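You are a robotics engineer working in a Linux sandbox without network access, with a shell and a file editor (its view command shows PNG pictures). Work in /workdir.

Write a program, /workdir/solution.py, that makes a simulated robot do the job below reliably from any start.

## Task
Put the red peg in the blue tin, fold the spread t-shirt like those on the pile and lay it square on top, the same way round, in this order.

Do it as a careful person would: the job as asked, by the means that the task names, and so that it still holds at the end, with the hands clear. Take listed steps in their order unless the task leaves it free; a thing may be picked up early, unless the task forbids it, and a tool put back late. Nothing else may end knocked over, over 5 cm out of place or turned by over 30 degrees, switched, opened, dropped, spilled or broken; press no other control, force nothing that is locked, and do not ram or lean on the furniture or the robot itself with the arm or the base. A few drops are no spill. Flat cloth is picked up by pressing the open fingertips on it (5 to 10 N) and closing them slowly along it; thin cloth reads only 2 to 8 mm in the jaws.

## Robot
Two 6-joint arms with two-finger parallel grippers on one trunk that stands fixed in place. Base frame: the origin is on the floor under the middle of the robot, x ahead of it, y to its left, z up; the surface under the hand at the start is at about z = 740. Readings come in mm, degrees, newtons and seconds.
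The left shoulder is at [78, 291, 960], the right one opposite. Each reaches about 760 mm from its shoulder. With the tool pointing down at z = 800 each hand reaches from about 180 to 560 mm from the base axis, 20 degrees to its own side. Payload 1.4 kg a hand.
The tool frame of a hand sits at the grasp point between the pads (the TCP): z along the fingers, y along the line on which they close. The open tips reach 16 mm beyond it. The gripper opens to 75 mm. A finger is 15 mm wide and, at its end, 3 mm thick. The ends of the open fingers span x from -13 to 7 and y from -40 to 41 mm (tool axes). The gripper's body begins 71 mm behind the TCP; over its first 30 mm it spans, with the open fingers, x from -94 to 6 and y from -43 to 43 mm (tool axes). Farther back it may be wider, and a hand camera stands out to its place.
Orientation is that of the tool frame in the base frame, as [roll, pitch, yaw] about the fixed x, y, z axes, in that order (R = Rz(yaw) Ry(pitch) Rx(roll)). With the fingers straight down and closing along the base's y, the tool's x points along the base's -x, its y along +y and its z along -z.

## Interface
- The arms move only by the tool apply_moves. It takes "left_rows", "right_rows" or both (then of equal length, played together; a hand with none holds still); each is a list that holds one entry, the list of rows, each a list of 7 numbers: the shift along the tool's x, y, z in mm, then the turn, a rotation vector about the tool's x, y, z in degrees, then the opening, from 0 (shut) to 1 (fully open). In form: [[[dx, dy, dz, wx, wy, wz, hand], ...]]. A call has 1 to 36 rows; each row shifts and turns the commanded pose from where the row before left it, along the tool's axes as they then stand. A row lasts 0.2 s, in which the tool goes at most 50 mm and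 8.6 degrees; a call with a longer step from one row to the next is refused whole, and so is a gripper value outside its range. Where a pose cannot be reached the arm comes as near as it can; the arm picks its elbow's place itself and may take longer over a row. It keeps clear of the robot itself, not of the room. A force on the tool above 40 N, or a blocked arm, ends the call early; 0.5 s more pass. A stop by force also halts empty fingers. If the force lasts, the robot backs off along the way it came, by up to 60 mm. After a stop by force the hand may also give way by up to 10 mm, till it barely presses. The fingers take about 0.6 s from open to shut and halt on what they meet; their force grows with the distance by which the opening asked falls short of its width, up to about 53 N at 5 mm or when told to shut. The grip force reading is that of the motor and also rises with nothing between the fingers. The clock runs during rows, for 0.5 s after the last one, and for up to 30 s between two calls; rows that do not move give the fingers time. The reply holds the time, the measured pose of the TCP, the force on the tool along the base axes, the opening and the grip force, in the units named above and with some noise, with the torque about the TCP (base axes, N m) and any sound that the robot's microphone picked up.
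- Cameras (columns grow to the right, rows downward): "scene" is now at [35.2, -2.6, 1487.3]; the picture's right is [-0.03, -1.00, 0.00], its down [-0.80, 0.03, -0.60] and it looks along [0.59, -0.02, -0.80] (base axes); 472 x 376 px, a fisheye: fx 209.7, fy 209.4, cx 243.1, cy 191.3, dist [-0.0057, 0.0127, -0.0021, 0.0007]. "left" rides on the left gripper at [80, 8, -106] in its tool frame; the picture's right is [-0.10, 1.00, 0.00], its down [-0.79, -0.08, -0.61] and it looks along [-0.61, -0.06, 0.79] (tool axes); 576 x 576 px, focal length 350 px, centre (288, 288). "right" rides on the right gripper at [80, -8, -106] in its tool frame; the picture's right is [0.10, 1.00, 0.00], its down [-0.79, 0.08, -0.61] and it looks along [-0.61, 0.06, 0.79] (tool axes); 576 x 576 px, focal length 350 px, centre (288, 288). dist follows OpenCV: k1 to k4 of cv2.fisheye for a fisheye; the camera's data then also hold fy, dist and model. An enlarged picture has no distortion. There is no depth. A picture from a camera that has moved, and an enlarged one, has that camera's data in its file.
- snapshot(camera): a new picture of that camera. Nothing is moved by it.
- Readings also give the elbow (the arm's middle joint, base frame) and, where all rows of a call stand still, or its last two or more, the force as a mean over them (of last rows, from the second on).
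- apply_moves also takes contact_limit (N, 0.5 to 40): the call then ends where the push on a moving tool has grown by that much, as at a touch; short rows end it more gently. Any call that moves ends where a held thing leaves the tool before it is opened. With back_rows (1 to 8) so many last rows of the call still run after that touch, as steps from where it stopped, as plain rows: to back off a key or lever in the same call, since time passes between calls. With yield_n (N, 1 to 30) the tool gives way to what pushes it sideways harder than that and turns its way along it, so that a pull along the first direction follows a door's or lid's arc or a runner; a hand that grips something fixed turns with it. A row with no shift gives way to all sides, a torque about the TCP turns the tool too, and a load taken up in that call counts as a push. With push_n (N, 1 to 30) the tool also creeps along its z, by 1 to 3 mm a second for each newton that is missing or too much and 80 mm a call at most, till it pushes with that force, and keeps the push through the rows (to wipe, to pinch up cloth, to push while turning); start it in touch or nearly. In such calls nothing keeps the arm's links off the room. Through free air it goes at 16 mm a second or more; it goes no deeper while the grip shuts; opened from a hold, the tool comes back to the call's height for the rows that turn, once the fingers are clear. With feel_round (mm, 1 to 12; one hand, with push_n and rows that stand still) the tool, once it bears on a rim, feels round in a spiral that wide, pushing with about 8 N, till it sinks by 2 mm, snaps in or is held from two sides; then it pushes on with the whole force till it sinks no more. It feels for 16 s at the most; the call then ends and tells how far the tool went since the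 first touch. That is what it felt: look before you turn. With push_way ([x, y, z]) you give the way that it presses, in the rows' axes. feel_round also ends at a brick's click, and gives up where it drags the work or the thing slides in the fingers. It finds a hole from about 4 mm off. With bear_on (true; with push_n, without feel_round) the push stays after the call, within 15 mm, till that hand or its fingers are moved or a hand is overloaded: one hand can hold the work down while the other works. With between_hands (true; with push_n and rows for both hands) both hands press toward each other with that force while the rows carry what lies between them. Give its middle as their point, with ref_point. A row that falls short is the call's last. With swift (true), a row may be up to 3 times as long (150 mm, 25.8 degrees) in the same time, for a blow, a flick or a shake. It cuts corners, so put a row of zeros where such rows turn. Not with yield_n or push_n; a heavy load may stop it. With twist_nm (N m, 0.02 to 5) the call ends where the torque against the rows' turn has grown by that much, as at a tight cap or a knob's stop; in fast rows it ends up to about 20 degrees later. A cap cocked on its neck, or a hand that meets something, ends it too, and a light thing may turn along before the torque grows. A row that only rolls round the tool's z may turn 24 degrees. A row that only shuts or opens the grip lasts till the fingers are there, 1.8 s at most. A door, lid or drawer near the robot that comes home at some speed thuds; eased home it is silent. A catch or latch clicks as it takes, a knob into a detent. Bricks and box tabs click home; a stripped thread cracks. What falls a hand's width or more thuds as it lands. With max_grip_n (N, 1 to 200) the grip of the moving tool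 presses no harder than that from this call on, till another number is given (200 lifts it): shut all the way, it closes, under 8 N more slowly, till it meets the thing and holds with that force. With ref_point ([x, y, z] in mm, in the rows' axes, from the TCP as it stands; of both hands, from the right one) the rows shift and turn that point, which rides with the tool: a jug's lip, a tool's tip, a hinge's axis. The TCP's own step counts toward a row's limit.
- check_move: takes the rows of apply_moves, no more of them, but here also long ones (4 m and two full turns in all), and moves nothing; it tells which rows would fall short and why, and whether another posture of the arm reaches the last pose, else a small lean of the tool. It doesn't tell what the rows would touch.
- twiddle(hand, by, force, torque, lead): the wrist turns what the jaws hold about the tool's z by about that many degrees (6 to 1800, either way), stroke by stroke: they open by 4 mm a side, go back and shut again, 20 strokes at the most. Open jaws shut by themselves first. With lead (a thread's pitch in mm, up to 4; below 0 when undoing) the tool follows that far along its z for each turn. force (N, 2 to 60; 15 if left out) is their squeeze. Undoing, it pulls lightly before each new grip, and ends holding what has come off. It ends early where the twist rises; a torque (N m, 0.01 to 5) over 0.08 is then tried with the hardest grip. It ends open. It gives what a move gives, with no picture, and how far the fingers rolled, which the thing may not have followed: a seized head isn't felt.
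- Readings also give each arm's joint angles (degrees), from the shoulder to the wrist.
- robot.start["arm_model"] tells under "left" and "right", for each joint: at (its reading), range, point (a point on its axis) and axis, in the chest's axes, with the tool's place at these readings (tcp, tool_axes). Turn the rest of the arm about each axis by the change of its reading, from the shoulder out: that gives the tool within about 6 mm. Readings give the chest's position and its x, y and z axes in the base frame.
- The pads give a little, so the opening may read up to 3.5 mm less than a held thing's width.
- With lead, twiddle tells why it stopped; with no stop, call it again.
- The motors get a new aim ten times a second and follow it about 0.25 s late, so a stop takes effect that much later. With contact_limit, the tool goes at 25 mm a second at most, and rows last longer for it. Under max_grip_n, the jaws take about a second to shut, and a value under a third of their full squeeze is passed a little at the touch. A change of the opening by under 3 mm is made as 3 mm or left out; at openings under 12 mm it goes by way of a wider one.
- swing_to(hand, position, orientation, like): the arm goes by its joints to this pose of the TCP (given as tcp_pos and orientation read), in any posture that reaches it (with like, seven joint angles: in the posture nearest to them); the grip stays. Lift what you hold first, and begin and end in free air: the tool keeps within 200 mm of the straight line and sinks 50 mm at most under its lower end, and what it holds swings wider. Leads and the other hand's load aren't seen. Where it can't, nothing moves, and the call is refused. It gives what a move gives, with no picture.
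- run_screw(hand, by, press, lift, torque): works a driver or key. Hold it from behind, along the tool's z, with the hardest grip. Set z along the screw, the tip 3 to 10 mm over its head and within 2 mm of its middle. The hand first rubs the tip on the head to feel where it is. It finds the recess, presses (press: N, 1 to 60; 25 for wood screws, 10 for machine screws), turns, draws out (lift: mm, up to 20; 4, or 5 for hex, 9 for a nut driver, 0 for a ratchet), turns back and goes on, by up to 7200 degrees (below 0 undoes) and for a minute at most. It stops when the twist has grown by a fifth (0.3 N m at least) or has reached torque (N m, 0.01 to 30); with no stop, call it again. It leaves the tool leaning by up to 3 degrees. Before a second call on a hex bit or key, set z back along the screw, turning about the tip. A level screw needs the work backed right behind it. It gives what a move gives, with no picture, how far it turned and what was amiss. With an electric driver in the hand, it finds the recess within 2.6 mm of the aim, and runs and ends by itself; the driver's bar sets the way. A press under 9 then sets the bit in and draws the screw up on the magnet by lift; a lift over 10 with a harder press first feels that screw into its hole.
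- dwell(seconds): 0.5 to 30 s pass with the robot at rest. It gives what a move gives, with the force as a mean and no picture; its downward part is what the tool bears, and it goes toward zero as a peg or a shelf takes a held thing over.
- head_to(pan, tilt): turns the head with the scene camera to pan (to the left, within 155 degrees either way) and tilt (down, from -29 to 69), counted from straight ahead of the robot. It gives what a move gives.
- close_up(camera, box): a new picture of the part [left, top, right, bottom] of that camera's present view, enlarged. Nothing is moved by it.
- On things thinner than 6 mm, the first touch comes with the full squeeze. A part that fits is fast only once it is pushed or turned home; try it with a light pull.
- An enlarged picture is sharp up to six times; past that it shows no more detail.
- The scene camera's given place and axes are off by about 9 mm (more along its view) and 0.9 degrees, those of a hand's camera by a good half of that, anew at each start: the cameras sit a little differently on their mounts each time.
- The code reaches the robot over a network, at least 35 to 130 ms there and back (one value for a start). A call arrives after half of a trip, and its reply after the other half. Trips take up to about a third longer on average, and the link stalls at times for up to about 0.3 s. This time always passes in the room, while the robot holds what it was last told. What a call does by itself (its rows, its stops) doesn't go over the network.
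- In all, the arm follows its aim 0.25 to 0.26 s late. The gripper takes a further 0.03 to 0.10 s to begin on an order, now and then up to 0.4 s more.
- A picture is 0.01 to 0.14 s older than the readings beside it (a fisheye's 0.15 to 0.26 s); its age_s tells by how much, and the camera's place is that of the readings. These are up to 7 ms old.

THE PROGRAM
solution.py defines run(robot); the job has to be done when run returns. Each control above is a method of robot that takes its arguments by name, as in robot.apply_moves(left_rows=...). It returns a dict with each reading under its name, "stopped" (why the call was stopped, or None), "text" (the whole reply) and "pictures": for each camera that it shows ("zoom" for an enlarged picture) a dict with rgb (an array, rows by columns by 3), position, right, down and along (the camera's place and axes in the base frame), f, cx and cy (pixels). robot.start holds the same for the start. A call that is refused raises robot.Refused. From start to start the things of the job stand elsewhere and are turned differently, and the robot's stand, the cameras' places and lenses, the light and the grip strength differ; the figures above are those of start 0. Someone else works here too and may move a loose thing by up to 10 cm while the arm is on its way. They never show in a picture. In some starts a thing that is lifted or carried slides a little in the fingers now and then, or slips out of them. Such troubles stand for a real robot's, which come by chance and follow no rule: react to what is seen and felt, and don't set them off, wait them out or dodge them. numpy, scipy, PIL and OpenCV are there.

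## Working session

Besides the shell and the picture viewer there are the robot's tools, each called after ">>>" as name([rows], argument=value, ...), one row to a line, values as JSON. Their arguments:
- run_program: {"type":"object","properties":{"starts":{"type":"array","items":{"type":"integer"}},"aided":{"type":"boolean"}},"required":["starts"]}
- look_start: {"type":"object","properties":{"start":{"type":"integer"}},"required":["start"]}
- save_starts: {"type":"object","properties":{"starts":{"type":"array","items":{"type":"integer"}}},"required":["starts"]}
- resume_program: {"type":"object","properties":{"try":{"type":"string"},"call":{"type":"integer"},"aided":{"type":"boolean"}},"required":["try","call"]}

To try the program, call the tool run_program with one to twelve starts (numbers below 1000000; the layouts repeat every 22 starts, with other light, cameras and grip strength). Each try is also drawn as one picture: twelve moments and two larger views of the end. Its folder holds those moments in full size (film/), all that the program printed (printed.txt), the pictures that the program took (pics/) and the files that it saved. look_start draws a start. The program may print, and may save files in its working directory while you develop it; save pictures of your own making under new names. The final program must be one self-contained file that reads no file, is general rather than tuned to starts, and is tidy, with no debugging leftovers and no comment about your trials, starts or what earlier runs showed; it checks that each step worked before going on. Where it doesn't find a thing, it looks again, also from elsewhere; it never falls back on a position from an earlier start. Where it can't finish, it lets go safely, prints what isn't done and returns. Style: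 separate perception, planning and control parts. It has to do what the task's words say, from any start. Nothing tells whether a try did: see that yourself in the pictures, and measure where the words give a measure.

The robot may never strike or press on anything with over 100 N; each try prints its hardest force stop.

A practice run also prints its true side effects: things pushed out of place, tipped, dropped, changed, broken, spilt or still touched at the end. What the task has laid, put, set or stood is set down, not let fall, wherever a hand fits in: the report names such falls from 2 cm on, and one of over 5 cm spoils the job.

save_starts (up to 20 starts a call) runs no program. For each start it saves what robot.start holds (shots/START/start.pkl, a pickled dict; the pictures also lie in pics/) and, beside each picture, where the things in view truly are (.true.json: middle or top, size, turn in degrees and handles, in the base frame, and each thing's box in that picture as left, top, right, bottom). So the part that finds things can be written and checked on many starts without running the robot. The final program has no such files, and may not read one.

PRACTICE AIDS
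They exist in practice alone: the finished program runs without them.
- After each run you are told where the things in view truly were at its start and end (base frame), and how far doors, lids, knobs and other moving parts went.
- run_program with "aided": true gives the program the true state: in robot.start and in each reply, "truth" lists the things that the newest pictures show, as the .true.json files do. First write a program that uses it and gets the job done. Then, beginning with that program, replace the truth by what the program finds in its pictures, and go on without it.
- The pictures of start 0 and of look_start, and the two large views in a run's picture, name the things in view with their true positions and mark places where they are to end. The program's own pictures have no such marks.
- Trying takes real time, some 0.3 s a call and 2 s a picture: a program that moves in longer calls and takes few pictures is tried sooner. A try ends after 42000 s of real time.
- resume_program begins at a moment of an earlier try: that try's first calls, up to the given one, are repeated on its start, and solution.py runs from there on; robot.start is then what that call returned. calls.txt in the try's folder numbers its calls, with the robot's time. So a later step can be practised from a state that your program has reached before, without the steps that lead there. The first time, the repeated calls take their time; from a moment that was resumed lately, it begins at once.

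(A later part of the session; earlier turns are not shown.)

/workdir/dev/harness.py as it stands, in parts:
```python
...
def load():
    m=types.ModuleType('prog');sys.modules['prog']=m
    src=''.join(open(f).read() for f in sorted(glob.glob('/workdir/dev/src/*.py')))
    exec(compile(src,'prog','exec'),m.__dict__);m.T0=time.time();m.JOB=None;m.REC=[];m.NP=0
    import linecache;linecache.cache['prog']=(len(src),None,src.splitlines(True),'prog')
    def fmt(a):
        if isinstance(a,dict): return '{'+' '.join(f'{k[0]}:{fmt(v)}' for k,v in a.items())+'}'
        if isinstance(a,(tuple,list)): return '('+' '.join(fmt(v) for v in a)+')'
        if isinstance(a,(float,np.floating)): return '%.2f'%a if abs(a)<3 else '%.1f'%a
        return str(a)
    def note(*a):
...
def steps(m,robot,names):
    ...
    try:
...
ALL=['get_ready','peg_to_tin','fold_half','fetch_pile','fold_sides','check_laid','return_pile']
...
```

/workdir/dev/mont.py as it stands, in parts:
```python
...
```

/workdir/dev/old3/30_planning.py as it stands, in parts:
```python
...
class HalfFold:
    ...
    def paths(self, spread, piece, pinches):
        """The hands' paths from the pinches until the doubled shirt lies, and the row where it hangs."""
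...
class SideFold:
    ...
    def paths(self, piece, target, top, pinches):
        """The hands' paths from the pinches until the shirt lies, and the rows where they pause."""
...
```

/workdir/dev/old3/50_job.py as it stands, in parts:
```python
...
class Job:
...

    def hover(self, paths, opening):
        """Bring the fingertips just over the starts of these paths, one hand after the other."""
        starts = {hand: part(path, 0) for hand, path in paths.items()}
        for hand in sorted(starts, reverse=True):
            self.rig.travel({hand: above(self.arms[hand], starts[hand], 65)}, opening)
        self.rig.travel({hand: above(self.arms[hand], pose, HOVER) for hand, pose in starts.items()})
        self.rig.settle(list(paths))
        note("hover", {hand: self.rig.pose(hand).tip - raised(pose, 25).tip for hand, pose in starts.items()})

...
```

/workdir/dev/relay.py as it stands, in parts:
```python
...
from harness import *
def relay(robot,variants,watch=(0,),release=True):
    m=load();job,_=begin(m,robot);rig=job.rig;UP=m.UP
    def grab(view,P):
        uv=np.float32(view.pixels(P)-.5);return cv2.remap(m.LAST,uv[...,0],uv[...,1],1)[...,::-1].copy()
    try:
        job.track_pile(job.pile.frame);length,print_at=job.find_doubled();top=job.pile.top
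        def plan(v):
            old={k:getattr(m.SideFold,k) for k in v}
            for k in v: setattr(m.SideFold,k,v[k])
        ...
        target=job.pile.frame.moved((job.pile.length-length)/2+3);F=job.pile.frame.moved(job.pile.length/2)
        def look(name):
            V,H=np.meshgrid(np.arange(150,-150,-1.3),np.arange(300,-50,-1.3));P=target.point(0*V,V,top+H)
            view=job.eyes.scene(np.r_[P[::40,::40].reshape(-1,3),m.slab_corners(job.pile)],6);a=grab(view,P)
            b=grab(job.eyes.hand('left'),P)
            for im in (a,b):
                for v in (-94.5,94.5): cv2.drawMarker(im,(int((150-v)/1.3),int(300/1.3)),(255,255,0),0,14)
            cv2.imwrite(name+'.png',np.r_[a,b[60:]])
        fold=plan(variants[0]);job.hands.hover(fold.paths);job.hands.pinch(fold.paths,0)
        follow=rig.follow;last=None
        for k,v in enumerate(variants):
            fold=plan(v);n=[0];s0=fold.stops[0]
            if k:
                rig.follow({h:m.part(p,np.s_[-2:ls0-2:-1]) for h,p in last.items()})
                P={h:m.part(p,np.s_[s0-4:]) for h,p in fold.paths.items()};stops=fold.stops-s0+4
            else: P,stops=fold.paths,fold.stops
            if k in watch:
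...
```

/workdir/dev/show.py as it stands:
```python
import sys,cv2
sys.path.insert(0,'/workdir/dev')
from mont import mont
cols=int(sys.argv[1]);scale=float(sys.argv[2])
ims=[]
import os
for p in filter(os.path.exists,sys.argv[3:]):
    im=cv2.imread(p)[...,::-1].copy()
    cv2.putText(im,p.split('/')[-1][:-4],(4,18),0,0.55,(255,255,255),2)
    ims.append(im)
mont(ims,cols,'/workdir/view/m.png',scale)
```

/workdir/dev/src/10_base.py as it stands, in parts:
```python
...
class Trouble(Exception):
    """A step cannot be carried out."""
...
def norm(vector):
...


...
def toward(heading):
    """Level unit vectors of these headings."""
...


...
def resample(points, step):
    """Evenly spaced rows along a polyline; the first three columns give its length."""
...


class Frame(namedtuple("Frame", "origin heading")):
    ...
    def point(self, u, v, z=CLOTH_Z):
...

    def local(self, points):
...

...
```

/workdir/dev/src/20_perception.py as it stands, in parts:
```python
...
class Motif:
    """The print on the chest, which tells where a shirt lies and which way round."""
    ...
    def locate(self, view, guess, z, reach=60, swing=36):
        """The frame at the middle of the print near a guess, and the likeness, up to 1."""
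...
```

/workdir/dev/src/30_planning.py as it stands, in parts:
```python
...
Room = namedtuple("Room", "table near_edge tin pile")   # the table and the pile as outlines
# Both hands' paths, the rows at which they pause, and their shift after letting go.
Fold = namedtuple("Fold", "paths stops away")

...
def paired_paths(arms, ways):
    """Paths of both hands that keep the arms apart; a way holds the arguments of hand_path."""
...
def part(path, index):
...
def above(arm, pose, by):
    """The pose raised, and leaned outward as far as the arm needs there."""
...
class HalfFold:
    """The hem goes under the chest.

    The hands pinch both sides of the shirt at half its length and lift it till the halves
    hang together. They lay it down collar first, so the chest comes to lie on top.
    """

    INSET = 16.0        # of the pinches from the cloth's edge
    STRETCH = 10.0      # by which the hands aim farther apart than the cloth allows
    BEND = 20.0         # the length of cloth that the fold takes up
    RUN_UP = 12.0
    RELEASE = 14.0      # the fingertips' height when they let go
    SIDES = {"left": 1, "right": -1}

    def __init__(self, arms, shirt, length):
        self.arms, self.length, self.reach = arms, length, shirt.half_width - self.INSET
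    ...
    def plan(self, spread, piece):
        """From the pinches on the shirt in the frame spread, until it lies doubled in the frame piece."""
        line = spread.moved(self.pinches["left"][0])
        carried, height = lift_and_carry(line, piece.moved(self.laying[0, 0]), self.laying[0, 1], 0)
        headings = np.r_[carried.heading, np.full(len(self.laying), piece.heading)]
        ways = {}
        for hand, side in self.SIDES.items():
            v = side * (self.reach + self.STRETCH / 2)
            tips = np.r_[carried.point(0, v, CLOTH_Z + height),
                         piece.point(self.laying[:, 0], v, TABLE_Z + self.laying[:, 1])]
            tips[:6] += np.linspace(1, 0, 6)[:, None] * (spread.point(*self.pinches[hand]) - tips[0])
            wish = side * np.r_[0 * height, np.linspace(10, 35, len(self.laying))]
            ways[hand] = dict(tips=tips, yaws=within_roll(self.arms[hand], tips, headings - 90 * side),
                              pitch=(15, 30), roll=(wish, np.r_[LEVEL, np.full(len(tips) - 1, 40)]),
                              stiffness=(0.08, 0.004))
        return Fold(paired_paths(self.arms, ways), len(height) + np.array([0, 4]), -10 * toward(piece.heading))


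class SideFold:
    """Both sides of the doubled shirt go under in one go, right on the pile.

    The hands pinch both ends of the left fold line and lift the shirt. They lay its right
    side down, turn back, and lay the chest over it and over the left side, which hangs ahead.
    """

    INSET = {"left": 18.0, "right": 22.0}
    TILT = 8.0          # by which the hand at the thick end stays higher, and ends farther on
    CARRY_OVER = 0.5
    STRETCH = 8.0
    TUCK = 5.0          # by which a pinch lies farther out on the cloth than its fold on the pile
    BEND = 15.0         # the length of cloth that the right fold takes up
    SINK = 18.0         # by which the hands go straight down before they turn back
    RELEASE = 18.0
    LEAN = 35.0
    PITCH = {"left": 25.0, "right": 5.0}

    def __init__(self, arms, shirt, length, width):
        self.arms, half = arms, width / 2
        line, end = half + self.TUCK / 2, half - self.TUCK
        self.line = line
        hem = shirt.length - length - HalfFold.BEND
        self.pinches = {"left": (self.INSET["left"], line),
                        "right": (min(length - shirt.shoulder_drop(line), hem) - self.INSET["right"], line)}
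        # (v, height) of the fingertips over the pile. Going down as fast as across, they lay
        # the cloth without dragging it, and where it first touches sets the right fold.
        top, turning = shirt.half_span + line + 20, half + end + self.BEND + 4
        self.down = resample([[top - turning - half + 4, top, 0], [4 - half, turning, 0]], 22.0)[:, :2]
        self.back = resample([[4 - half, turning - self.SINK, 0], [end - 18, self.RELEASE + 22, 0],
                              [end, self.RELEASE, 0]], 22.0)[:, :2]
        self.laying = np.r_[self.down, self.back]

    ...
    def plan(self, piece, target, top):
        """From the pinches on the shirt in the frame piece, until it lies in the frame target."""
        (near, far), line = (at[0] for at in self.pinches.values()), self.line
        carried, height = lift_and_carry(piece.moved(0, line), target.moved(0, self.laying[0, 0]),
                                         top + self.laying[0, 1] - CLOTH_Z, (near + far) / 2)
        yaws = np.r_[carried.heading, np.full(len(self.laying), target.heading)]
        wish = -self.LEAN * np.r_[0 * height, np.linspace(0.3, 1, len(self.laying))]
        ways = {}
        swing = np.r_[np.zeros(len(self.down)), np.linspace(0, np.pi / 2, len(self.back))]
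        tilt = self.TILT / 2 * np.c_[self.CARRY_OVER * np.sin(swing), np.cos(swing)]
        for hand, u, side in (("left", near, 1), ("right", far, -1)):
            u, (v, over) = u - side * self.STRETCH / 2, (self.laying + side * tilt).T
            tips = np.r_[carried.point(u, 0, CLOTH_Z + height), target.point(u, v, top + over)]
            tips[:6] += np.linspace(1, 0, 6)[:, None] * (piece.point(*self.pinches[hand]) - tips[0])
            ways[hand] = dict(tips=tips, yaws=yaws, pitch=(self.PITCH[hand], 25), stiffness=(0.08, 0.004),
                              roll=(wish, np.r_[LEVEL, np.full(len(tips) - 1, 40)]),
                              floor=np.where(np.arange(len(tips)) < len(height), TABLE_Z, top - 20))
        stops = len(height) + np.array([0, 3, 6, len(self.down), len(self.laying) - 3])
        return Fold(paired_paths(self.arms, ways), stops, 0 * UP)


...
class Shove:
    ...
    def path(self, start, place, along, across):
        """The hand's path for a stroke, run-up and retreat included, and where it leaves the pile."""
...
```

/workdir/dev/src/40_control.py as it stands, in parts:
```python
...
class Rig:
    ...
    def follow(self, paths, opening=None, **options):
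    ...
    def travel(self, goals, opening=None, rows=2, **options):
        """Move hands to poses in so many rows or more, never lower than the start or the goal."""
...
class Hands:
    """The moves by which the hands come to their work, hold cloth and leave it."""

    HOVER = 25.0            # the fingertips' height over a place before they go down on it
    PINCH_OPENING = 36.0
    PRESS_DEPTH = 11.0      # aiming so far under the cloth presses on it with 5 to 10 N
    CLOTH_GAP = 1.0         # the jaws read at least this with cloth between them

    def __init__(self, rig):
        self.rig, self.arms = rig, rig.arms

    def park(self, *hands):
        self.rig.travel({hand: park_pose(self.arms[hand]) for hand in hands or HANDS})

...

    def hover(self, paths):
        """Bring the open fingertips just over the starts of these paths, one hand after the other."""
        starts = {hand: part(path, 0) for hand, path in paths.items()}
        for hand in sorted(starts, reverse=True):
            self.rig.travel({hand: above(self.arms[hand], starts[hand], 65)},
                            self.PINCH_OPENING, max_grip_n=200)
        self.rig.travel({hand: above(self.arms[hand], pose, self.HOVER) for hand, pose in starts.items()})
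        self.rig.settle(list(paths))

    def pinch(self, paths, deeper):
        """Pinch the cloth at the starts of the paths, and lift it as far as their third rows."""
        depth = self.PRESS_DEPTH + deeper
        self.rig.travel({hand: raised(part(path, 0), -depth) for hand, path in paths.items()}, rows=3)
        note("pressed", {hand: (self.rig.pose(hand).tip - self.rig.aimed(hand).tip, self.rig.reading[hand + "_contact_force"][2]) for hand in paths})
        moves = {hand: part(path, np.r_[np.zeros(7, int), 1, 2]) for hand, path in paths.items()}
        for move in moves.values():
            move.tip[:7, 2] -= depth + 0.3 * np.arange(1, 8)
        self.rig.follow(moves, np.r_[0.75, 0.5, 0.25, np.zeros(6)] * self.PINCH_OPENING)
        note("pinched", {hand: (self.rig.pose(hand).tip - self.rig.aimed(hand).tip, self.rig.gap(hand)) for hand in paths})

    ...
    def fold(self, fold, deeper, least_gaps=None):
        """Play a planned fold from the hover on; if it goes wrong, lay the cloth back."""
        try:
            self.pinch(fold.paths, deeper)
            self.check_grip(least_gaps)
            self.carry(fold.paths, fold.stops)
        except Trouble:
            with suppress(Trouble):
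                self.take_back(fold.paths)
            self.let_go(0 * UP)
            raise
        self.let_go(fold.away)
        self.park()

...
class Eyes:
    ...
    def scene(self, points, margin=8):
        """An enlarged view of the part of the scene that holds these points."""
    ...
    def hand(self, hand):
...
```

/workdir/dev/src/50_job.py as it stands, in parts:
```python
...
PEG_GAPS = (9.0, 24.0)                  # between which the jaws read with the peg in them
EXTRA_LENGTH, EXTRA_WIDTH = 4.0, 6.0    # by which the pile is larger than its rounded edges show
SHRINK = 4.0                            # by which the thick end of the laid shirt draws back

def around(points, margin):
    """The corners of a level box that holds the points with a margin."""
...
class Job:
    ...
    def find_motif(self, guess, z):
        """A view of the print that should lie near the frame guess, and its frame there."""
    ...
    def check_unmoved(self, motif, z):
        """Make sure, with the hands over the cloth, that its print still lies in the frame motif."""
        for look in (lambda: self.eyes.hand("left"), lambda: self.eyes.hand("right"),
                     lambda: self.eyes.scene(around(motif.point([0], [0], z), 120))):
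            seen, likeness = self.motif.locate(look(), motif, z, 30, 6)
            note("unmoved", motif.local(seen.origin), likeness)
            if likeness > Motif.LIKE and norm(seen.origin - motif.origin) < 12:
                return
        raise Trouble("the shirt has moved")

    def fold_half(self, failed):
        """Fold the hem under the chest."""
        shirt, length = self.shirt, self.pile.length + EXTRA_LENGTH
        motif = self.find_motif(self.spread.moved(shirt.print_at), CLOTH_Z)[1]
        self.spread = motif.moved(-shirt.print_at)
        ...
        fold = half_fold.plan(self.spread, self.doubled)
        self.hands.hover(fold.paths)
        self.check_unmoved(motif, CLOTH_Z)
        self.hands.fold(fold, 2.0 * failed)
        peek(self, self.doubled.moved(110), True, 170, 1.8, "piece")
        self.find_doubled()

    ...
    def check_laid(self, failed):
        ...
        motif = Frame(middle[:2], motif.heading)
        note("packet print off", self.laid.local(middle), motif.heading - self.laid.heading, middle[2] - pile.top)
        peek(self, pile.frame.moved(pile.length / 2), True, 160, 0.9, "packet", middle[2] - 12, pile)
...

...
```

View /workdir/view/m.png

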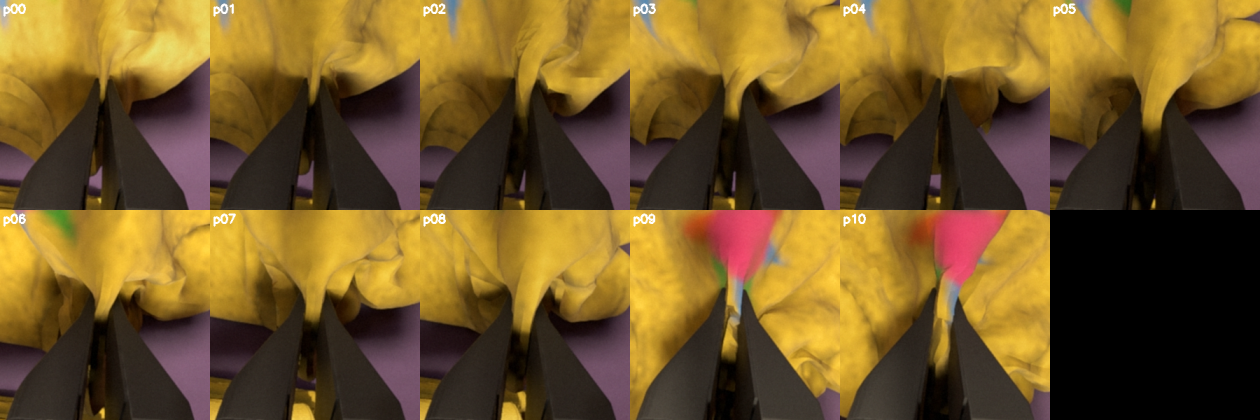

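```bash
cd /workdir; python3 - <<'E'
def sub(f,a,b,n=1):
    p='/workdir/dev/'+f;s=open(p).read();assert s.count(a)>=1,(f,a);open(p,'w').write(s.replace(a,b) if n==0 else s.replace(a,b,n))
P,C,J='src/30_planning.py','src/40_control.py','src/50_job.py'
sub(P,'''# Both hands' paths, the rows at which they pause, and their shift after letting go.
Fold = namedtuple("Fold", "paths stops away")''','''# The opening before the pinch, both hands' paths, the rows at which they pause, and their
# shift after letting go.
Fold = namedtuple("Fold", "opening paths stops away")''')
sub(P,'''    INSET = 16.0        # of''','''    OPENING = 36.0      # of the fingers before the pinch
    INSET = 16.0        # of''')
sub(P,'''        return Fold(paired_paths(self.arms, ways), len(height) + np.array([0, 4]), -10 * toward(piece.heading))
''','''        stops = len(height) + np.array([0, 4])
        return Fold(self.OPENING, paired_paths(self.arms, ways), stops, -10 * toward(piece.heading))
''')
sub(P,'return Fold(paired_paths(self.arms, ways), stops, 0 * UP)','return Fold(self.OPENING, paired_paths(self.arms, ways), stops, 0 * UP)')
sub(P,'''    INSET = {"left": 18.0, "right": 22.0}
    TILT = 8.0 ''','''    OPENING = 52.0      # wide enough to gather all layers
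    PLEAT = 7.0
    INSET = {"left": 20.0, "right": 28.0}
    TILT = 0.0 ''')
sub(P,'line, end = half + self.TUCK / 2, half - self.TUCK\n','line, end = half + self.TUCK / 2, half - self.TUCK - self.PLEAT\n')
sub(C,'    PINCH_OPENING = 36.0\n','')
sub(C,'def hover(self, paths):','def hover(self, paths, opening):')
sub(C,'''            self.rig.travel({hand: above(self.arms[hand], starts[hand], 65)},
                            self.PINCH_OPENING, max_grip_n=200)
''','''            self.rig.travel({hand: above(self.arms[hand], starts[hand], 65)}, opening, max_grip_n=200)
''')
sub(C,'def pinch(self, paths, deeper):','def pinch(self, paths, opening, deeper):')
sub(C,'''        moves = {hand: part(path, np.r_[np.zeros(7, int), 1, 2]) for hand, path in paths.items()}
        for move in moves.values():
            move.tip[:7, 2] -= depth + 0.3 * np.arange(1, 8)
        self.rig.follow(moves, np.r_[0.75, 0.5, 0.25, np.zeros(6)] * self.PINCH_OPENING)
''','''        closing = np.r_[np.arange(opening - 9, 0, -9), np.zeros(4)]
        moves = {hand: part(path, np.r_[np.zeros(len(closing), int), 1, 2]) for hand, path in paths.items()}
        for move in moves.values():
            move.tip[:-2, 2] -= depth + np.linspace(0.3, 2.1, len(closing))
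        self.rig.follow(moves, np.r_[closing, 0, 0])
''')
sub(C,'self.pinch(fold.paths, deeper)','self.pinch(fold.paths, fold.opening, deeper)')
sub(J,'self.hands.hover(fold.paths)','self.hands.hover(fold.paths, fold.opening)',0)
sub(J,'''        for look in (lambda: self.eyes.hand("left"), lambda: self.eyes.hand("right"),
                     lambda: self.eyes.scene(around(motif.point([0], [0], z), 120))):
            seen, likeness = self.motif.locate(look(), motif, z, 30, 6)
            note("unmoved", motif.local(seen.origin), likeness)
            if likeness > Motif.LIKE and norm(seen.origin - motif.origin) < 12:
                return
        raise Trouble("the shirt has moved")
''','''        if norm(self.find_motif(motif, z)[1].origin - motif.origin) > 8:
            raise Trouble("the shirt has moved")
''')
sub(J,'SHRINK = 4.0 ','SHRINK = -5.0 ')
sub('relay.py','job.hands.hover(fold.paths);job.hands.pinch(fold.paths,0)','job.hands.hover(fold.paths,fold.opening);job.hands.pinch(fold.paths,fold.opening,deeper)')
sub('relay.py','release=True)','release=True,deeper=0)')
sub('relay.py','/2+3)','/2+5)')
E
cat > solution.py <<'E'
import sys; sys.path.insert(0,'/workdir/dev')
from relay import *
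def run(robot):
    relay(robot,[dict(),dict(),dict(TILT=8.)],watch=())
E
```

```text
(no output)
```

>>> resume_program(try="020_start254", call=173, aided=true)

```text
start 254: the program ran to its end; ended at 358 s after 41 calls; force stops 0; side effects: shirt pile was pushed out of place; picture: runs/023_start254/film.png
truly, at the start (base frame, mm): red peg middle [360.0, 55.0, 748.0], turned -1.0 degrees; blue tin inside top [499.0, 167.0, 744.0], turned 11.0 degrees; yellow t-shirt middle [501.0, -189.0, 742.0], its own corners (two of the hem, then the upper outer ends) [[253.0, -48.0, 742.0], [288.0, -379.0, 742.0], [642.0, -428.0, 743.0], [589.0, 74.0, 743.0]], the middle of its top edge [703.0, -168.0, 742.0], 100% lying open; blue tin middle [499.0, 167.0, 763.0], turned -79.0 degrees; folded yellow t-shirt middle [494.0, -565.0, 771.0], turned -113.0 degrees
truly, at the end (base frame, mm): red peg middle [496.0, 165.0, 752.0], turned -16.0 degrees; blue tin inside top [499.0, 167.0, 744.0], turned 11.0 degrees; yellow t-shirt middle [454.0, -288.0, 792.0], its own corners (two of the hem, then the upper outer ends) [[560.0, -249.0, 784.0], [520.0, -305.0, 783.0], [463.0, -258.0, 783.0], [488.0, -322.0, 795.0]], the middle of its top edge [571.0, -286.0, 783.0], 30% lying open; blue tin middle [499.0, 167.0, 763.0], turned -79.0 degrees; medium clay pot middle [360.0, 710.0, 1141.0], turned 0.0 degrees; folded yellow t-shirt middle [465.0, -284.0, 771.0], turned -94.0 degrees
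```

```bash
cd /workdir; d=$(ls -d runs/023*); grep -h "TRUE\|Traceback\|pinched" $d/log.txt | cut -d' ' -f3- | cut -c1-170; grep -h "carried" $d/log.txt | sed 's/.*\] \([0-9.]*\)) r.* \([0-9.]*\))}/\1,\2/' | tr '\n' ' '; python3 dev/show.py 4 0.9 $d/held*.png $d/packet.png
```

```text
pinched {l:([-0.5 -2.2 -2.8] 7.0) r:([ 1.3  3.4 -1.1] 7.7)}
TRUE neck (106 12) NR FR FL NL ((-84 -101) (104 -95) (118 62) (-113 75)) own ((91 50) (70 -21) (12 27) (31 -32)) 828 0.28
TRUE neck (106 10) NR FR FL NL ((-105 -84) (101 -97) (117 61) (-114 75)) own ((91 48) (64 -23) (13 26) (26 -34)) 826 0.29
TRUE neck (105 6) NR FR FL NL ((-111 -91) (100 -91) (118 57) (-112 80)) own ((91 42) (56 -17) (-4 26) (26 -36)) 820 0.29
TRUE neck (106 5) NR FR FL NL ((-89 -110) (99 -91) (89 98) (-111 84)) own ((92 42) (56 -17) (-4 26) (26 -36)) 818 0.30
6.6,5.3 6.6,5.3 6.6,5.1 6.6,5.1 6.6,5.1 6.6,5.1 6.6,5.1 6.6,5.1 6.6,5.1 6.6,4.8 6.6,4.8 6.6,5.1 6.6,4.8 6.6,4.8 6.6,4.8 6.6,4.8 6.4,4.8 6.6,4.8 
```

View /workdir/view/m.png

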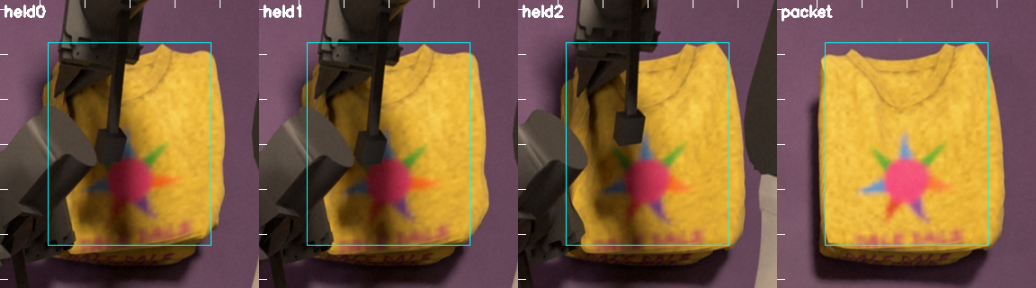

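```bash
cd /workdir; python3 - <<'E'
def sub(f,a,b,n=1):
    p='/workdir/dev/'+f;s=open(p).read();assert s.count(a)>=1,(f,a);open(p,'w').write(s.replace(a,b) if n==0 else s.replace(a,b,n))
P,C,J='src/30_planning.py','src/40_control.py','src/50_job.py'
sub(P,'    TILT = 0.0 ','    TILT = 4.0 ')
sub(P,'''        self.down = resample([[top - turning - half + 4, top, 0], [4 - half, turning, 0]], 22.0)[:, :2]
        self.back = resample([[4 - half, turning - self.SINK, 0],''','''        edge = self.SHORT - half
        self.down = resample([[top - turning + edge, top, 0], [edge, turning, 0]], 22.0)[:, :2]
        self.back = resample([[edge, turning - self.SINK, 0],''')
sub(P,'''    SINK = 18.0 ''','''    SHORT = 9.0         # by which the hands turn back before the pile's right edge
    SINK = 18.0 ''')
sub(J,'''        self.hands.fold(fold, 2.0 * failed)
        self.laid''','''        self.hands.fold(fold, 2.0 * failed, {"right": ALL_LAYERS} if failed < 2 else None)
        self.laid''')
sub(J,'''EXTRA_LENGTH, EXTRA''','''ALL_LAYERS = 4.6                        # the least that they read with the hem and the chest
EXTRA_LENGTH, EXTRA''')
E
cat > dev/rep.py <<'E'
import sys,glob,re,subprocess
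ds=sorted(glob.glob('/workdir/runs/%s_*'%sys.argv[1]))
for d in ds:
    L=[l.split(' ',2)[-1].strip() for l in open(d+'/log.txt')];g=lambda k:[l for l in L if l.startswith(k)]
    gaps=[re.findall(r'\] ([\d.]+)\)',l) for l in g('pinched')+g('carried')[-1:]]
    print(d.split('start')[1],'len',[l.split(') ')[1].split()[0] for l in g('doubled')][-1:],'gaps',' '.join('/'.join('%.1f'%float(x) for x in a) for a in gaps),'strokes',len(g('stroke')),*[l[13:] for l in g('packet print')],*g('TROUBLE'),*g('Traceback'))
    for l in g('TRUE'): print('    ',l[5:].replace('NR FR FL NL ',''))
subprocess.run(['python3','/workdir/dev/show.py','5','0.85']+[d+'/'+(sys.argv[2] if len(sys.argv)>2 else 'packet')+'.png' for d in ds])
E
python3 dev/t2.py | head -9 | tail -2; cat > solution.py <<'E'
import sys; sys.path.insert(0,'/workdir/dev')
from harness import *
def run(robot):
    m=load();steps(m,robot,ALL)
E
```

```text
check_laid 64 480
return_pile 79 641
```

>>> run_program(starts=[264,265,267,270,274,277,278,279,280,281], aided=true)

```text
start 264: the program ran to its end; ended at 399 s after 243 calls; force stops 3, the hardest at 40 N; side effects: none; picture: runs/024_start264/film.png
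truly, at the start (base frame, mm): red peg middle [444.0, 122.0, 748.0], turned 6.0 degrees; blue tin inside top [420.0, 232.0, 744.0], turned -24.0 degrees; yellow t-shirt middle [501.0, -139.0, 742.0], its own corners (two of the hem, then the upper outer ends) [[253.0, 2.0, 742.0], [288.0, -329.0, 742.0], [642.0, -378.0, 743.0], [589.0, 124.0, 743.0]], the middle of its top edge [703.0, -118.0, 742.0], 100% lying open; blue tin middle [420.0, 232.0, 763.0], turned -114.0 degrees
truly, at the end (base frame, mm): red peg middle [421.0, 233.0, 752.0], turned -12.0 degrees; blue tin inside top [420.0, 232.0, 744.0], turned -24.0 degrees; yellow t-shirt middle [409.0, -510.0, 796.0], its own corners (two of the hem, then the upper outer ends) [[447.0, -439.0, 791.0], [486.0, -512.0, 783.0], [439.0, -485.0, 783.0], [434.0, -529.0, 800.0]], the middle of its top edge [526.0, -514.0, 783.0], 28% lying open; blue tin middle [420.0, 232.0, 763.0], turned -114.0 degrees; folded yellow t-shirt middle [416.0, -516.0, 771.0], turned -89.0 degrees; folded yellow t-shirt middle [427.0, -519.0, 750.0], turned -91.0 degrees; medium clay pot middle [360.0, 760.0, 1141.0], turned 0.0 degrees

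start 265: the program ran to its end; ended at 363 s after 216 calls; force stops 0; side effects: none; picture: runs/024_start265/film.png
truly, at the start (base frame, mm): red peg middle [498.0, 79.0, 748.0], turned -12.0 degrees; blue tin inside top [555.0, 174.0, 744.0], turned -8.0 degrees; yellow t-shirt middle [501.0, -189.0, 742.0], its own corners (two of the hem, then the upper outer ends) [[253.0, -48.0, 742.0], [288.0, -379.0, 742.0], [642.0, -428.0, 743.0], [589.0, 74.0, 743.0]], the middle of its top edge [703.0, -168.0, 742.0], 100% lying open; blue tin middle [555.0, 174.0, 763.0], turned -98.0 degrees; folded yellow t-shirt middle [471.0, -564.0, 771.0], turned -74.0 degrees
truly, at the end (base frame, mm): red peg middle [554.0, 174.0, 752.0], turned -16.0 degrees; blue tin inside top [555.0, 174.0, 744.0], turned -8.0 degrees; yellow t-shirt middle [464.0, -562.0, 792.0], its own corners (two of the hem, then the upper outer ends) [[511.0, -432.0, 753.0], [540.0, -563.0, 783.0], [491.0, -549.0, 783.0], [486.0, -533.0, 783.0]], the middle of its top edge [569.0, -517.0, 783.0], 32% lying open; folded yellow t-shirt middle [473.0, -562.0, 771.0], turned -72.0 degrees; blue tin middle [555.0, 174.0, 763.0], turned -98.0 degrees; folded yellow t-shirt middle [483.0, -554.0, 750.0], turned -74.0 degrees; medium clay pot middle [360.0, 710.0, 1141.0], turned 0.0 degrees

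start 267: the program ran to its end; ended at 338 s after 203 calls; force stops 0; side effects: none; picture: runs/024_start267/film.png
truly, at the start (base frame, mm): red peg middle [303.0, 119.0, 748.0], turned -51.0 degrees; blue tin inside top [471.0, 271.0, 744.0], turned 35.0 degrees; yellow t-shirt middle [451.0, -139.0, 742.0], its own corners (two of the hem, then the upper outer ends) [[203.0, 2.0, 742.0], [238.0, -329.0, 742.0], [592.0, -378.0, 743.0], [539.0, 124.0, 743.0]], the middle of its top edge [653.0, -118.0, 742.0], 100% lying open; blue tin middle [471.0, 271.0, 763.0], turned -55.0 degrees
truly, at the end (base frame, mm): red peg middle [471.0, 272.0, 752.0], turned -5.0 degrees; blue tin inside top [471.0, 271.0, 744.0], turned 35.0 degrees; yellow t-shirt middle [327.0, -512.0, 795.0], its own corners (two of the hem, then the upper outer ends) [[427.0, -475.0, 790.0], [434.0, -525.0, 783.0], [330.0, -490.0, 783.0], [340.0, -546.0, 803.0]], the middle of its top edge [434.0, -514.0, 796.0], 28% lying open; folded yellow t-shirt middle [332.0, -515.0, 771.0], turned -90.0 degrees; folded yellow t-shirt middle [343.0, -518.0, 750.0], turned -92.0 degrees; blue tin middle [471.0, 271.0, 763.0], turned -55.0 degrees

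start 270: the program ran to its end; ended at 363 s after 228 calls; force stops 0; side effects: none; picture: runs/024_start270/film.png
truly, at the start (base frame, mm): red peg middle [404.0, 158.0, 748.0], turned 6.0 degrees; blue tin inside top [362.0, 278.0, 744.0], turned -30.0 degrees; yellow t-shirt middle [501.0, -89.0, 742.0], its own corners (two of the hem, then the upper outer ends) [[253.0, 52.0, 742.0], [288.0, -279.0, 742.0], [642.0, -328.0, 743.0], [589.0, 174.0, 743.0]], the middle of its top edge [703.0, -68.0, 742.0], 100% lying open; blue tin middle [362.0, 278.0, 763.0], turned -120.0 degrees; folded yellow t-shirt middle [397.0, -425.0, 771.0], turned -98.0 degrees; folded yellow t-shirt middle [406.0, -441.0, 750.0], turned -100.0 degrees
truly, at the end (base frame, mm): red peg middle [356.0, 277.0, 752.0], turned -2.0 degrees; blue tin inside top [362.0, 278.0, 744.0], turned -30.0 degrees; yellow t-shirt middle [401.0, -421.0, 796.0], its own corners (two of the hem, then the upper outer ends) [[493.0, -401.0, 783.0], [502.0, -447.0, 783.0], [449.0, -399.0, 783.0], [408.0, -454.0, 803.0]], the middle of its top edge [510.0, -427.0, 792.0], 27% lying open; blue tin middle [362.0, 278.0, 763.0], turned -120.0 degrees; folded yellow t-shirt middle [400.0, -424.0, 771.0], turned -98.0 degrees; folded yellow t-shirt middle [410.0, -435.0, 750.0], turned -100.0 degrees

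start 274: the program ran to its end; ended at 373 s after 219 calls; force stops 0; side effects: none; picture: runs/024_start274/film.png
truly, at the start (base frame, mm): red peg middle [503.0, 110.0, 748.0], turned -48.0 degrees; blue tin inside top [481.0, 226.0, 744.0], turned -6.0 degrees; yellow t-shirt middle [551.0, -139.0, 742.0], its own corners (two of the hem, then the upper outer ends) [[303.0, 2.0, 742.0], [338.0, -329.0, 742.0], [692.0, -378.0, 743.0], [639.0, 124.0, 743.0]], the middle of its top edge [753.0, -118.0, 742.0], 100% lying open; blue tin middle [481.0, 226.0, 763.0], turned -96.0 degrees; folded yellow t-shirt middle [472.0, -480.0, 771.0], turned -75.0 degrees; folded yellow t-shirt middle [486.0, -479.0, 750.0], turned -77.0 degrees
truly, at the end (base frame, mm): red peg middle [485.0, 224.0, 752.0], turned -13.0 degrees; blue tin inside top [481.0, 226.0, 744.0], turned -6.0 degrees; yellow t-shirt middle [474.0, -483.0, 795.0], its own corners (two of the hem, then the upper outer ends) [[549.0, -409.0, 783.0], [569.0, -475.0, 783.0], [483.0, -444.0, 787.0], [506.0, -495.0, 791.0]], the middle of its top edge [579.0, -444.0, 784.0], 29% lying open; blue tin middle [481.0, 226.0, 763.0], turned -96.0 degrees; folded yellow t-shirt middle [471.0, -484.0, 771.0], turned -73.0 degrees; folded yellow t-shirt middle [484.0, -480.0, 750.0], turned -74.0 degrees

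start 277: the program ran to its end; ended at 298 s after 193 calls; force stops 0; side effects: shirt pile was pushed out of place; shirt is still touched; picture: runs/024_start277/film.png
truly, at the start (base frame, mm): red peg middle [329.0, 74.0, 748.0], turned 1.0 degrees; blue tin inside top [595.0, 268.0, 744.0], turned -19.0 degrees; yellow t-shirt middle [501.0, -139.0, 742.0], its own corners (two of the hem, then the upper outer ends) [[253.0, 2.0, 742.0], [288.0, -329.0, 742.0], [642.0, -378.0, 743.0], [589.0, 124.0, 743.0]], the middle of its top edge [703.0, -118.0, 742.0], 100% lying open; blue tin middle [595.0, 268.0, 763.0], turned -109.0 degrees
truly, at the end (base frame, mm): red peg middle [599.0, 269.0, 752.0], turned 0.0 degrees; blue tin inside top [595.0, 268.0, 744.0], turned -19.0 degrees; yellow t-shirt middle [126.0, -500.0, 811.0], its own corners (two of the hem, then the upper outer ends) [[180.0, -497.0, 916.0], [228.0, -487.0, 717.0], [182.0, -513.0, 628.0], [155.0, -504.0, 816.0]], the middle of its top edge [184.0, -524.0, 890.0], 11% lying open; blue tin middle [595.0, 268.0, 763.0], turned -109.0 degrees; folded yellow t-shirt middle [452.0, -271.0, 771.0], turned -122.0 degrees
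FAILED Trouble("a shirt's print is not to be seen")

start 278: the program ran to its end; ended at 349 s after 219 calls; force stops 0; side effects: none; picture: runs/024_start278/film.png
truly, at the start (base frame, mm): red peg middle [369.0, 2.0, 748.0], turned 13.0 degrees; yellow t-shirt middle [551.0, -189.0, 742.0], its own corners (two of the hem, then the upper outer ends) [[303.0, -48.0, 742.0], [338.0, -379.0, 742.0], [692.0, -428.0, 743.0], [639.0, 74.0, 743.0]], the middle of its top edge [753.0, -168.0, 742.0], 100% lying open; blue tin middle [546.0, 196.0, 763.0], turned -80.0 degrees; folded yellow t-shirt middle [448.0, -543.0, 771.0], turned -84.0 degrees; folded yellow t-shirt middle [461.0, -546.0, 750.0], turned -86.0 degrees
truly, at the end (base frame, mm): red peg middle [546.0, 198.0, 752.0], turned -12.0 degrees; blue tin inside top [546.0, 196.0, 744.0], turned 10.0 degrees; yellow t-shirt middle [443.0, -546.0, 793.0], its own corners (two of the hem, then the upper outer ends) [[539.0, -484.0, 783.0], [512.0, -548.0, 783.0], [463.0, -530.0, 783.0], [478.0, -575.0, 795.0]], the middle of its top edge [554.0, -513.0, 783.0], 30% lying open; folded yellow t-shirt middle [446.0, -541.0, 771.0], turned -84.0 degrees; folded yellow t-shirt middle [458.0, -537.0, 750.0], turned -84.0 degrees; blue tin middle [546.0, 196.0, 763.0], turned -80.0 degrees; medium clay pot middle [410.0, 710.0, 1141.0], turned 0.0 degrees

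start 279: the program ran to its end; ended at 378 s after 227 calls; force stops 0; side effects: none; picture: runs/024_start279/film.png
truly, at the start (base frame, mm): red peg middle [462.0, 66.0, 748.0], turned -31.0 degrees; blue tin inside top [515.0, 171.0, 744.0], turned -1.0 degrees; yellow t-shirt middle [551.0, -189.0, 742.0], its own corners (two of the hem, then the upper outer ends) [[303.0, -48.0, 742.0], [338.0, -379.0, 742.0], [692.0, -428.0, 743.0], [639.0, 74.0, 743.0]], the middle of its top edge [753.0, -168.0, 742.0], 100% lying open; blue tin middle [515.0, 171.0, 763.0], turned -91.0 degrees
truly, at the end (base frame, mm): red peg middle [516.0, 171.0, 752.0], turned -15.0 degrees; blue tin inside top [515.0, 171.0, 744.0], turned -1.0 degrees; yellow t-shirt middle [490.0, -582.0, 796.0], its own corners (two of the hem, then the upper outer ends) [[579.0, -532.0, 783.0], [576.0, -597.0, 783.0], [524.0, -558.0, 783.0], [515.0, -604.0, 802.0]], the middle of its top edge [603.0, -576.0, 783.0], 28% lying open; blue tin middle [515.0, 171.0, 763.0], turned -91.0 degrees; folded yellow t-shirt middle [492.0, -584.0, 771.0], turned -90.0 degrees; folded yellow t-shirt middle [504.0, -584.0, 750.0], turned -88.0 degrees; medium clay pot middle [410.0, 710.0, 1141.0], turned 0.0 degrees

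start 280: the program ran to its end; ended at 410 s after 239 calls; force stops 0; side effects: none; picture: runs/024_start280/film.png
truly, at the start (base frame, mm): red peg middle [341.0, 29.0, 748.0], turned -34.0 degrees; blue tin inside top [567.0, 178.0, 744.0], turned 15.0 degrees; yellow t-shirt middle [501.0, -189.0, 742.0], its own corners (two of the hem, then the upper outer ends) [[253.0, -48.0, 742.0], [288.0, -379.0, 742.0], [642.0, -428.0, 743.0], [589.0, 74.0, 743.0]], the middle of its top edge [703.0, -168.0, 742.0], 100% lying open; blue tin middle [567.0, 178.0, 763.0], turned -75.0 degrees
truly, at the end (base frame, mm): red peg middle [561.0, 179.0, 752.0], turned -6.0 degrees; blue tin inside top [567.0, 178.0, 744.0], turned 15.0 degrees; yellow t-shirt middle [516.0, -581.0, 791.0], its own corners (two of the hem, then the upper outer ends) [[567.0, -468.0, 783.0], [600.0, -571.0, 783.0], [545.0, -569.0, 784.0], [541.0, -577.0, 787.0]], the middle of its top edge [604.0, -508.0, 783.0], 33% lying open; blue tin middle [567.0, 178.0, 763.0], turned -75.0 degrees; medium clay pot middle [360.0, 710.0, 1141.0], turned 0.0 degrees; folded yellow t-shirt middle [519.0, -577.0, 771.0], turned -59.0 degrees; folded yellow t-shirt middle [522.0, -575.0, 750.0], turned -57.0 degrees

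start 281: the program ran to its end; ended at 369 s after 211 calls; force stops 0; side effects: shirt pile was pushed out of place; picture: runs/024_start281/film.png
truly, at the start (base frame, mm): red peg middle [473.0, -33.0, 748.0], turned -41.0 degrees; yellow t-shirt middle [551.0, -239.0, 742.0], its own corners (two of the hem, then the upper outer ends) [[303.0, -98.0, 742.0], [338.0, -429.0, 742.0], [692.0, -478.0, 743.0], [639.0, 24.0, 743.0]], the middle of its top edge [753.0, -218.0, 742.0], 100% lying open; blue tin middle [501.0, 151.0, 763.0], turned -106.0 degrees
truly, at the end (base frame, mm): red peg middle [500.0, 149.0, 752.0], turned -17.0 degrees; blue tin inside top [501.0, 151.0, 744.0], turned -16.0 degrees; yellow t-shirt middle [496.0, -12.0, 747.0], its own corners (two of the hem, then the upper outer ends) [[649.0, -106.0, 742.0], [357.0, -103.0, 749.0], [273.0, -65.0, 732.0], [645.0, 11.0, 741.0]], the middle of its top edge [523.0, -121.0, 747.0], 51% lying open; blue tin middle [501.0, 151.0, 763.0], turned -106.0 degrees; medium clay pot middle [410.0, 660.0, 1141.0], turned 0.0 degrees; folded yellow t-shirt middle [440.0, -298.0, 771.0], turned -94.0 degrees; folded yellow t-shirt middle [448.0, -310.0, 750.0], turned -96.0 degrees; large clay pot middle [-22.0, 660.0, 870.0], turned 0.0 degrees
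FAILED Trouble('the right hand cannot reach where it should go')
```

```bash
cd /workdir; python3 dev/rep.py 024
```

```text
264 len ['237.6'] gaps 2.2/2.9 4.6/8.3 4.2/7.8 strokes 8 off [-0.3 -1.4] 4.0 27.6 TROUBLE fetch_pile a move ended early: stopped in row 3 (right hand): the force on the tool passed its limit at 40 N (the readings are from after the stop); the commanded pose is now the measured one TROUBLE return_pile a move ended early: stopped in row 3 (right hand): the force on the tool passed its limit at 40 N (the readings are from after the stop); the commanded pose is now the measured one TROUBLE return_pile a move ended early: stopped in row 3 (right hand): the force on the tool passed its limit at 40 N (the readings are from after the stop); the commanded pose is now the measured one
     neck (109 1) ((-109 -57) (106 -87) (90 103) (-112 91)) own ((33 79) (71 3) (24 31) (18 -13)) 834 0.29
265 len ['219.9'] gaps 3.3/3.3 8.1/6.3 4.4/5.9 strokes 8 off [ 7.7 -3.5] 5.5 15.5
     neck (105 14) ((-88 -117) (103 -87) (79 118) (-100 103)) own ((79 118) (63 -21) (21 7) (20 24)) 819 0.32
267 len ['223.2'] gaps 2.9/3.4 5.0/5.0 4.6/4.4 strokes 6 off [-0.6  0.9] 1.50 29.9
     neck (102 1) ((-79 -95) (88 -96) (100 92) (-105 91)) own ((95 41) (102 -9) (-2 25) (7 -31)) 828 0.28
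270 len ['231.5'] gaps 2.2/3.6 3.6/5.4 3.2/5.0 strokes 9 off [ 3.6 -4. ] 10.0 29.8
     neck (108 16) ((-102 -50) (111 -85) (94 96) (-114 87)) own ((88 38) (104 -7) (44 33) (12 -27)) 829 0.27
274 len ['225.9'] gaps 2.5/3.1 7.6/5.2 6.5/4.4 strokes 8 off [11.3 -8.2] 5.0 32.1
     neck (115 7) ((-84 -81) (114 -94) (94 96) (-104 83)) own ((96 50) (96 -20) (23 34) (29 -22)) 832 0.28
277 len ['227.3'] gaps 3.1/2.7 7.0/6.6 6.6/6.2 strokes 3 TROUBLE fold_sides the right hand cannot reach where it should go TROUBLE fold_sides a shirt's print is not to be seen TROUBLE fold_sides a shirt's print is not to be seen Traceback (most recent call last):
278 len ['229.9'] gaps 2.6/3.6 4.3/6.6 4.0/6.6 strokes 8 off [5.7 4.5] 3.0 22.3
     neck (110 15) ((-88 -120) (106 -82) (91 100) (-100 92)) own ((99 45) (65 -15) (18 9) (28 -38)) 815 0.31
279 len ['231.5'] gaps 2.8/3.0 8.0/6.5 4.5/6.3 strokes 10 off [10.6 -4.9] 5.5 25.0
     neck (111 9) ((-79 -91) (110 -88) (86 106) (-108 92)) own ((88 52) (84 -13) (32 27) (23 -19)) 831 0.29
280 len ['227.2'] gaps 2.8/3.1 7.6/5.0 4.5/4.8 strokes 11 off [4.6 3.6] 1.00 16.4
     neck (107 16) ((-93 -119) (95 -107) (84 113) (-103 104)) own ((97 70) (72 -37) (27 -6) (19 -10)) 815 0.33
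281 len ['223.6'] gaps 3.0/3.0 6.3/4.4 2.6/3.0 strokes 4 TROUBLE fold_sides the right hand does not hold the cloth TROUBLE fold_sides the left hand cannot reach where it should go TROUBLE fold_sides the right hand cannot reach where it should go Traceback (most recent call last):
```

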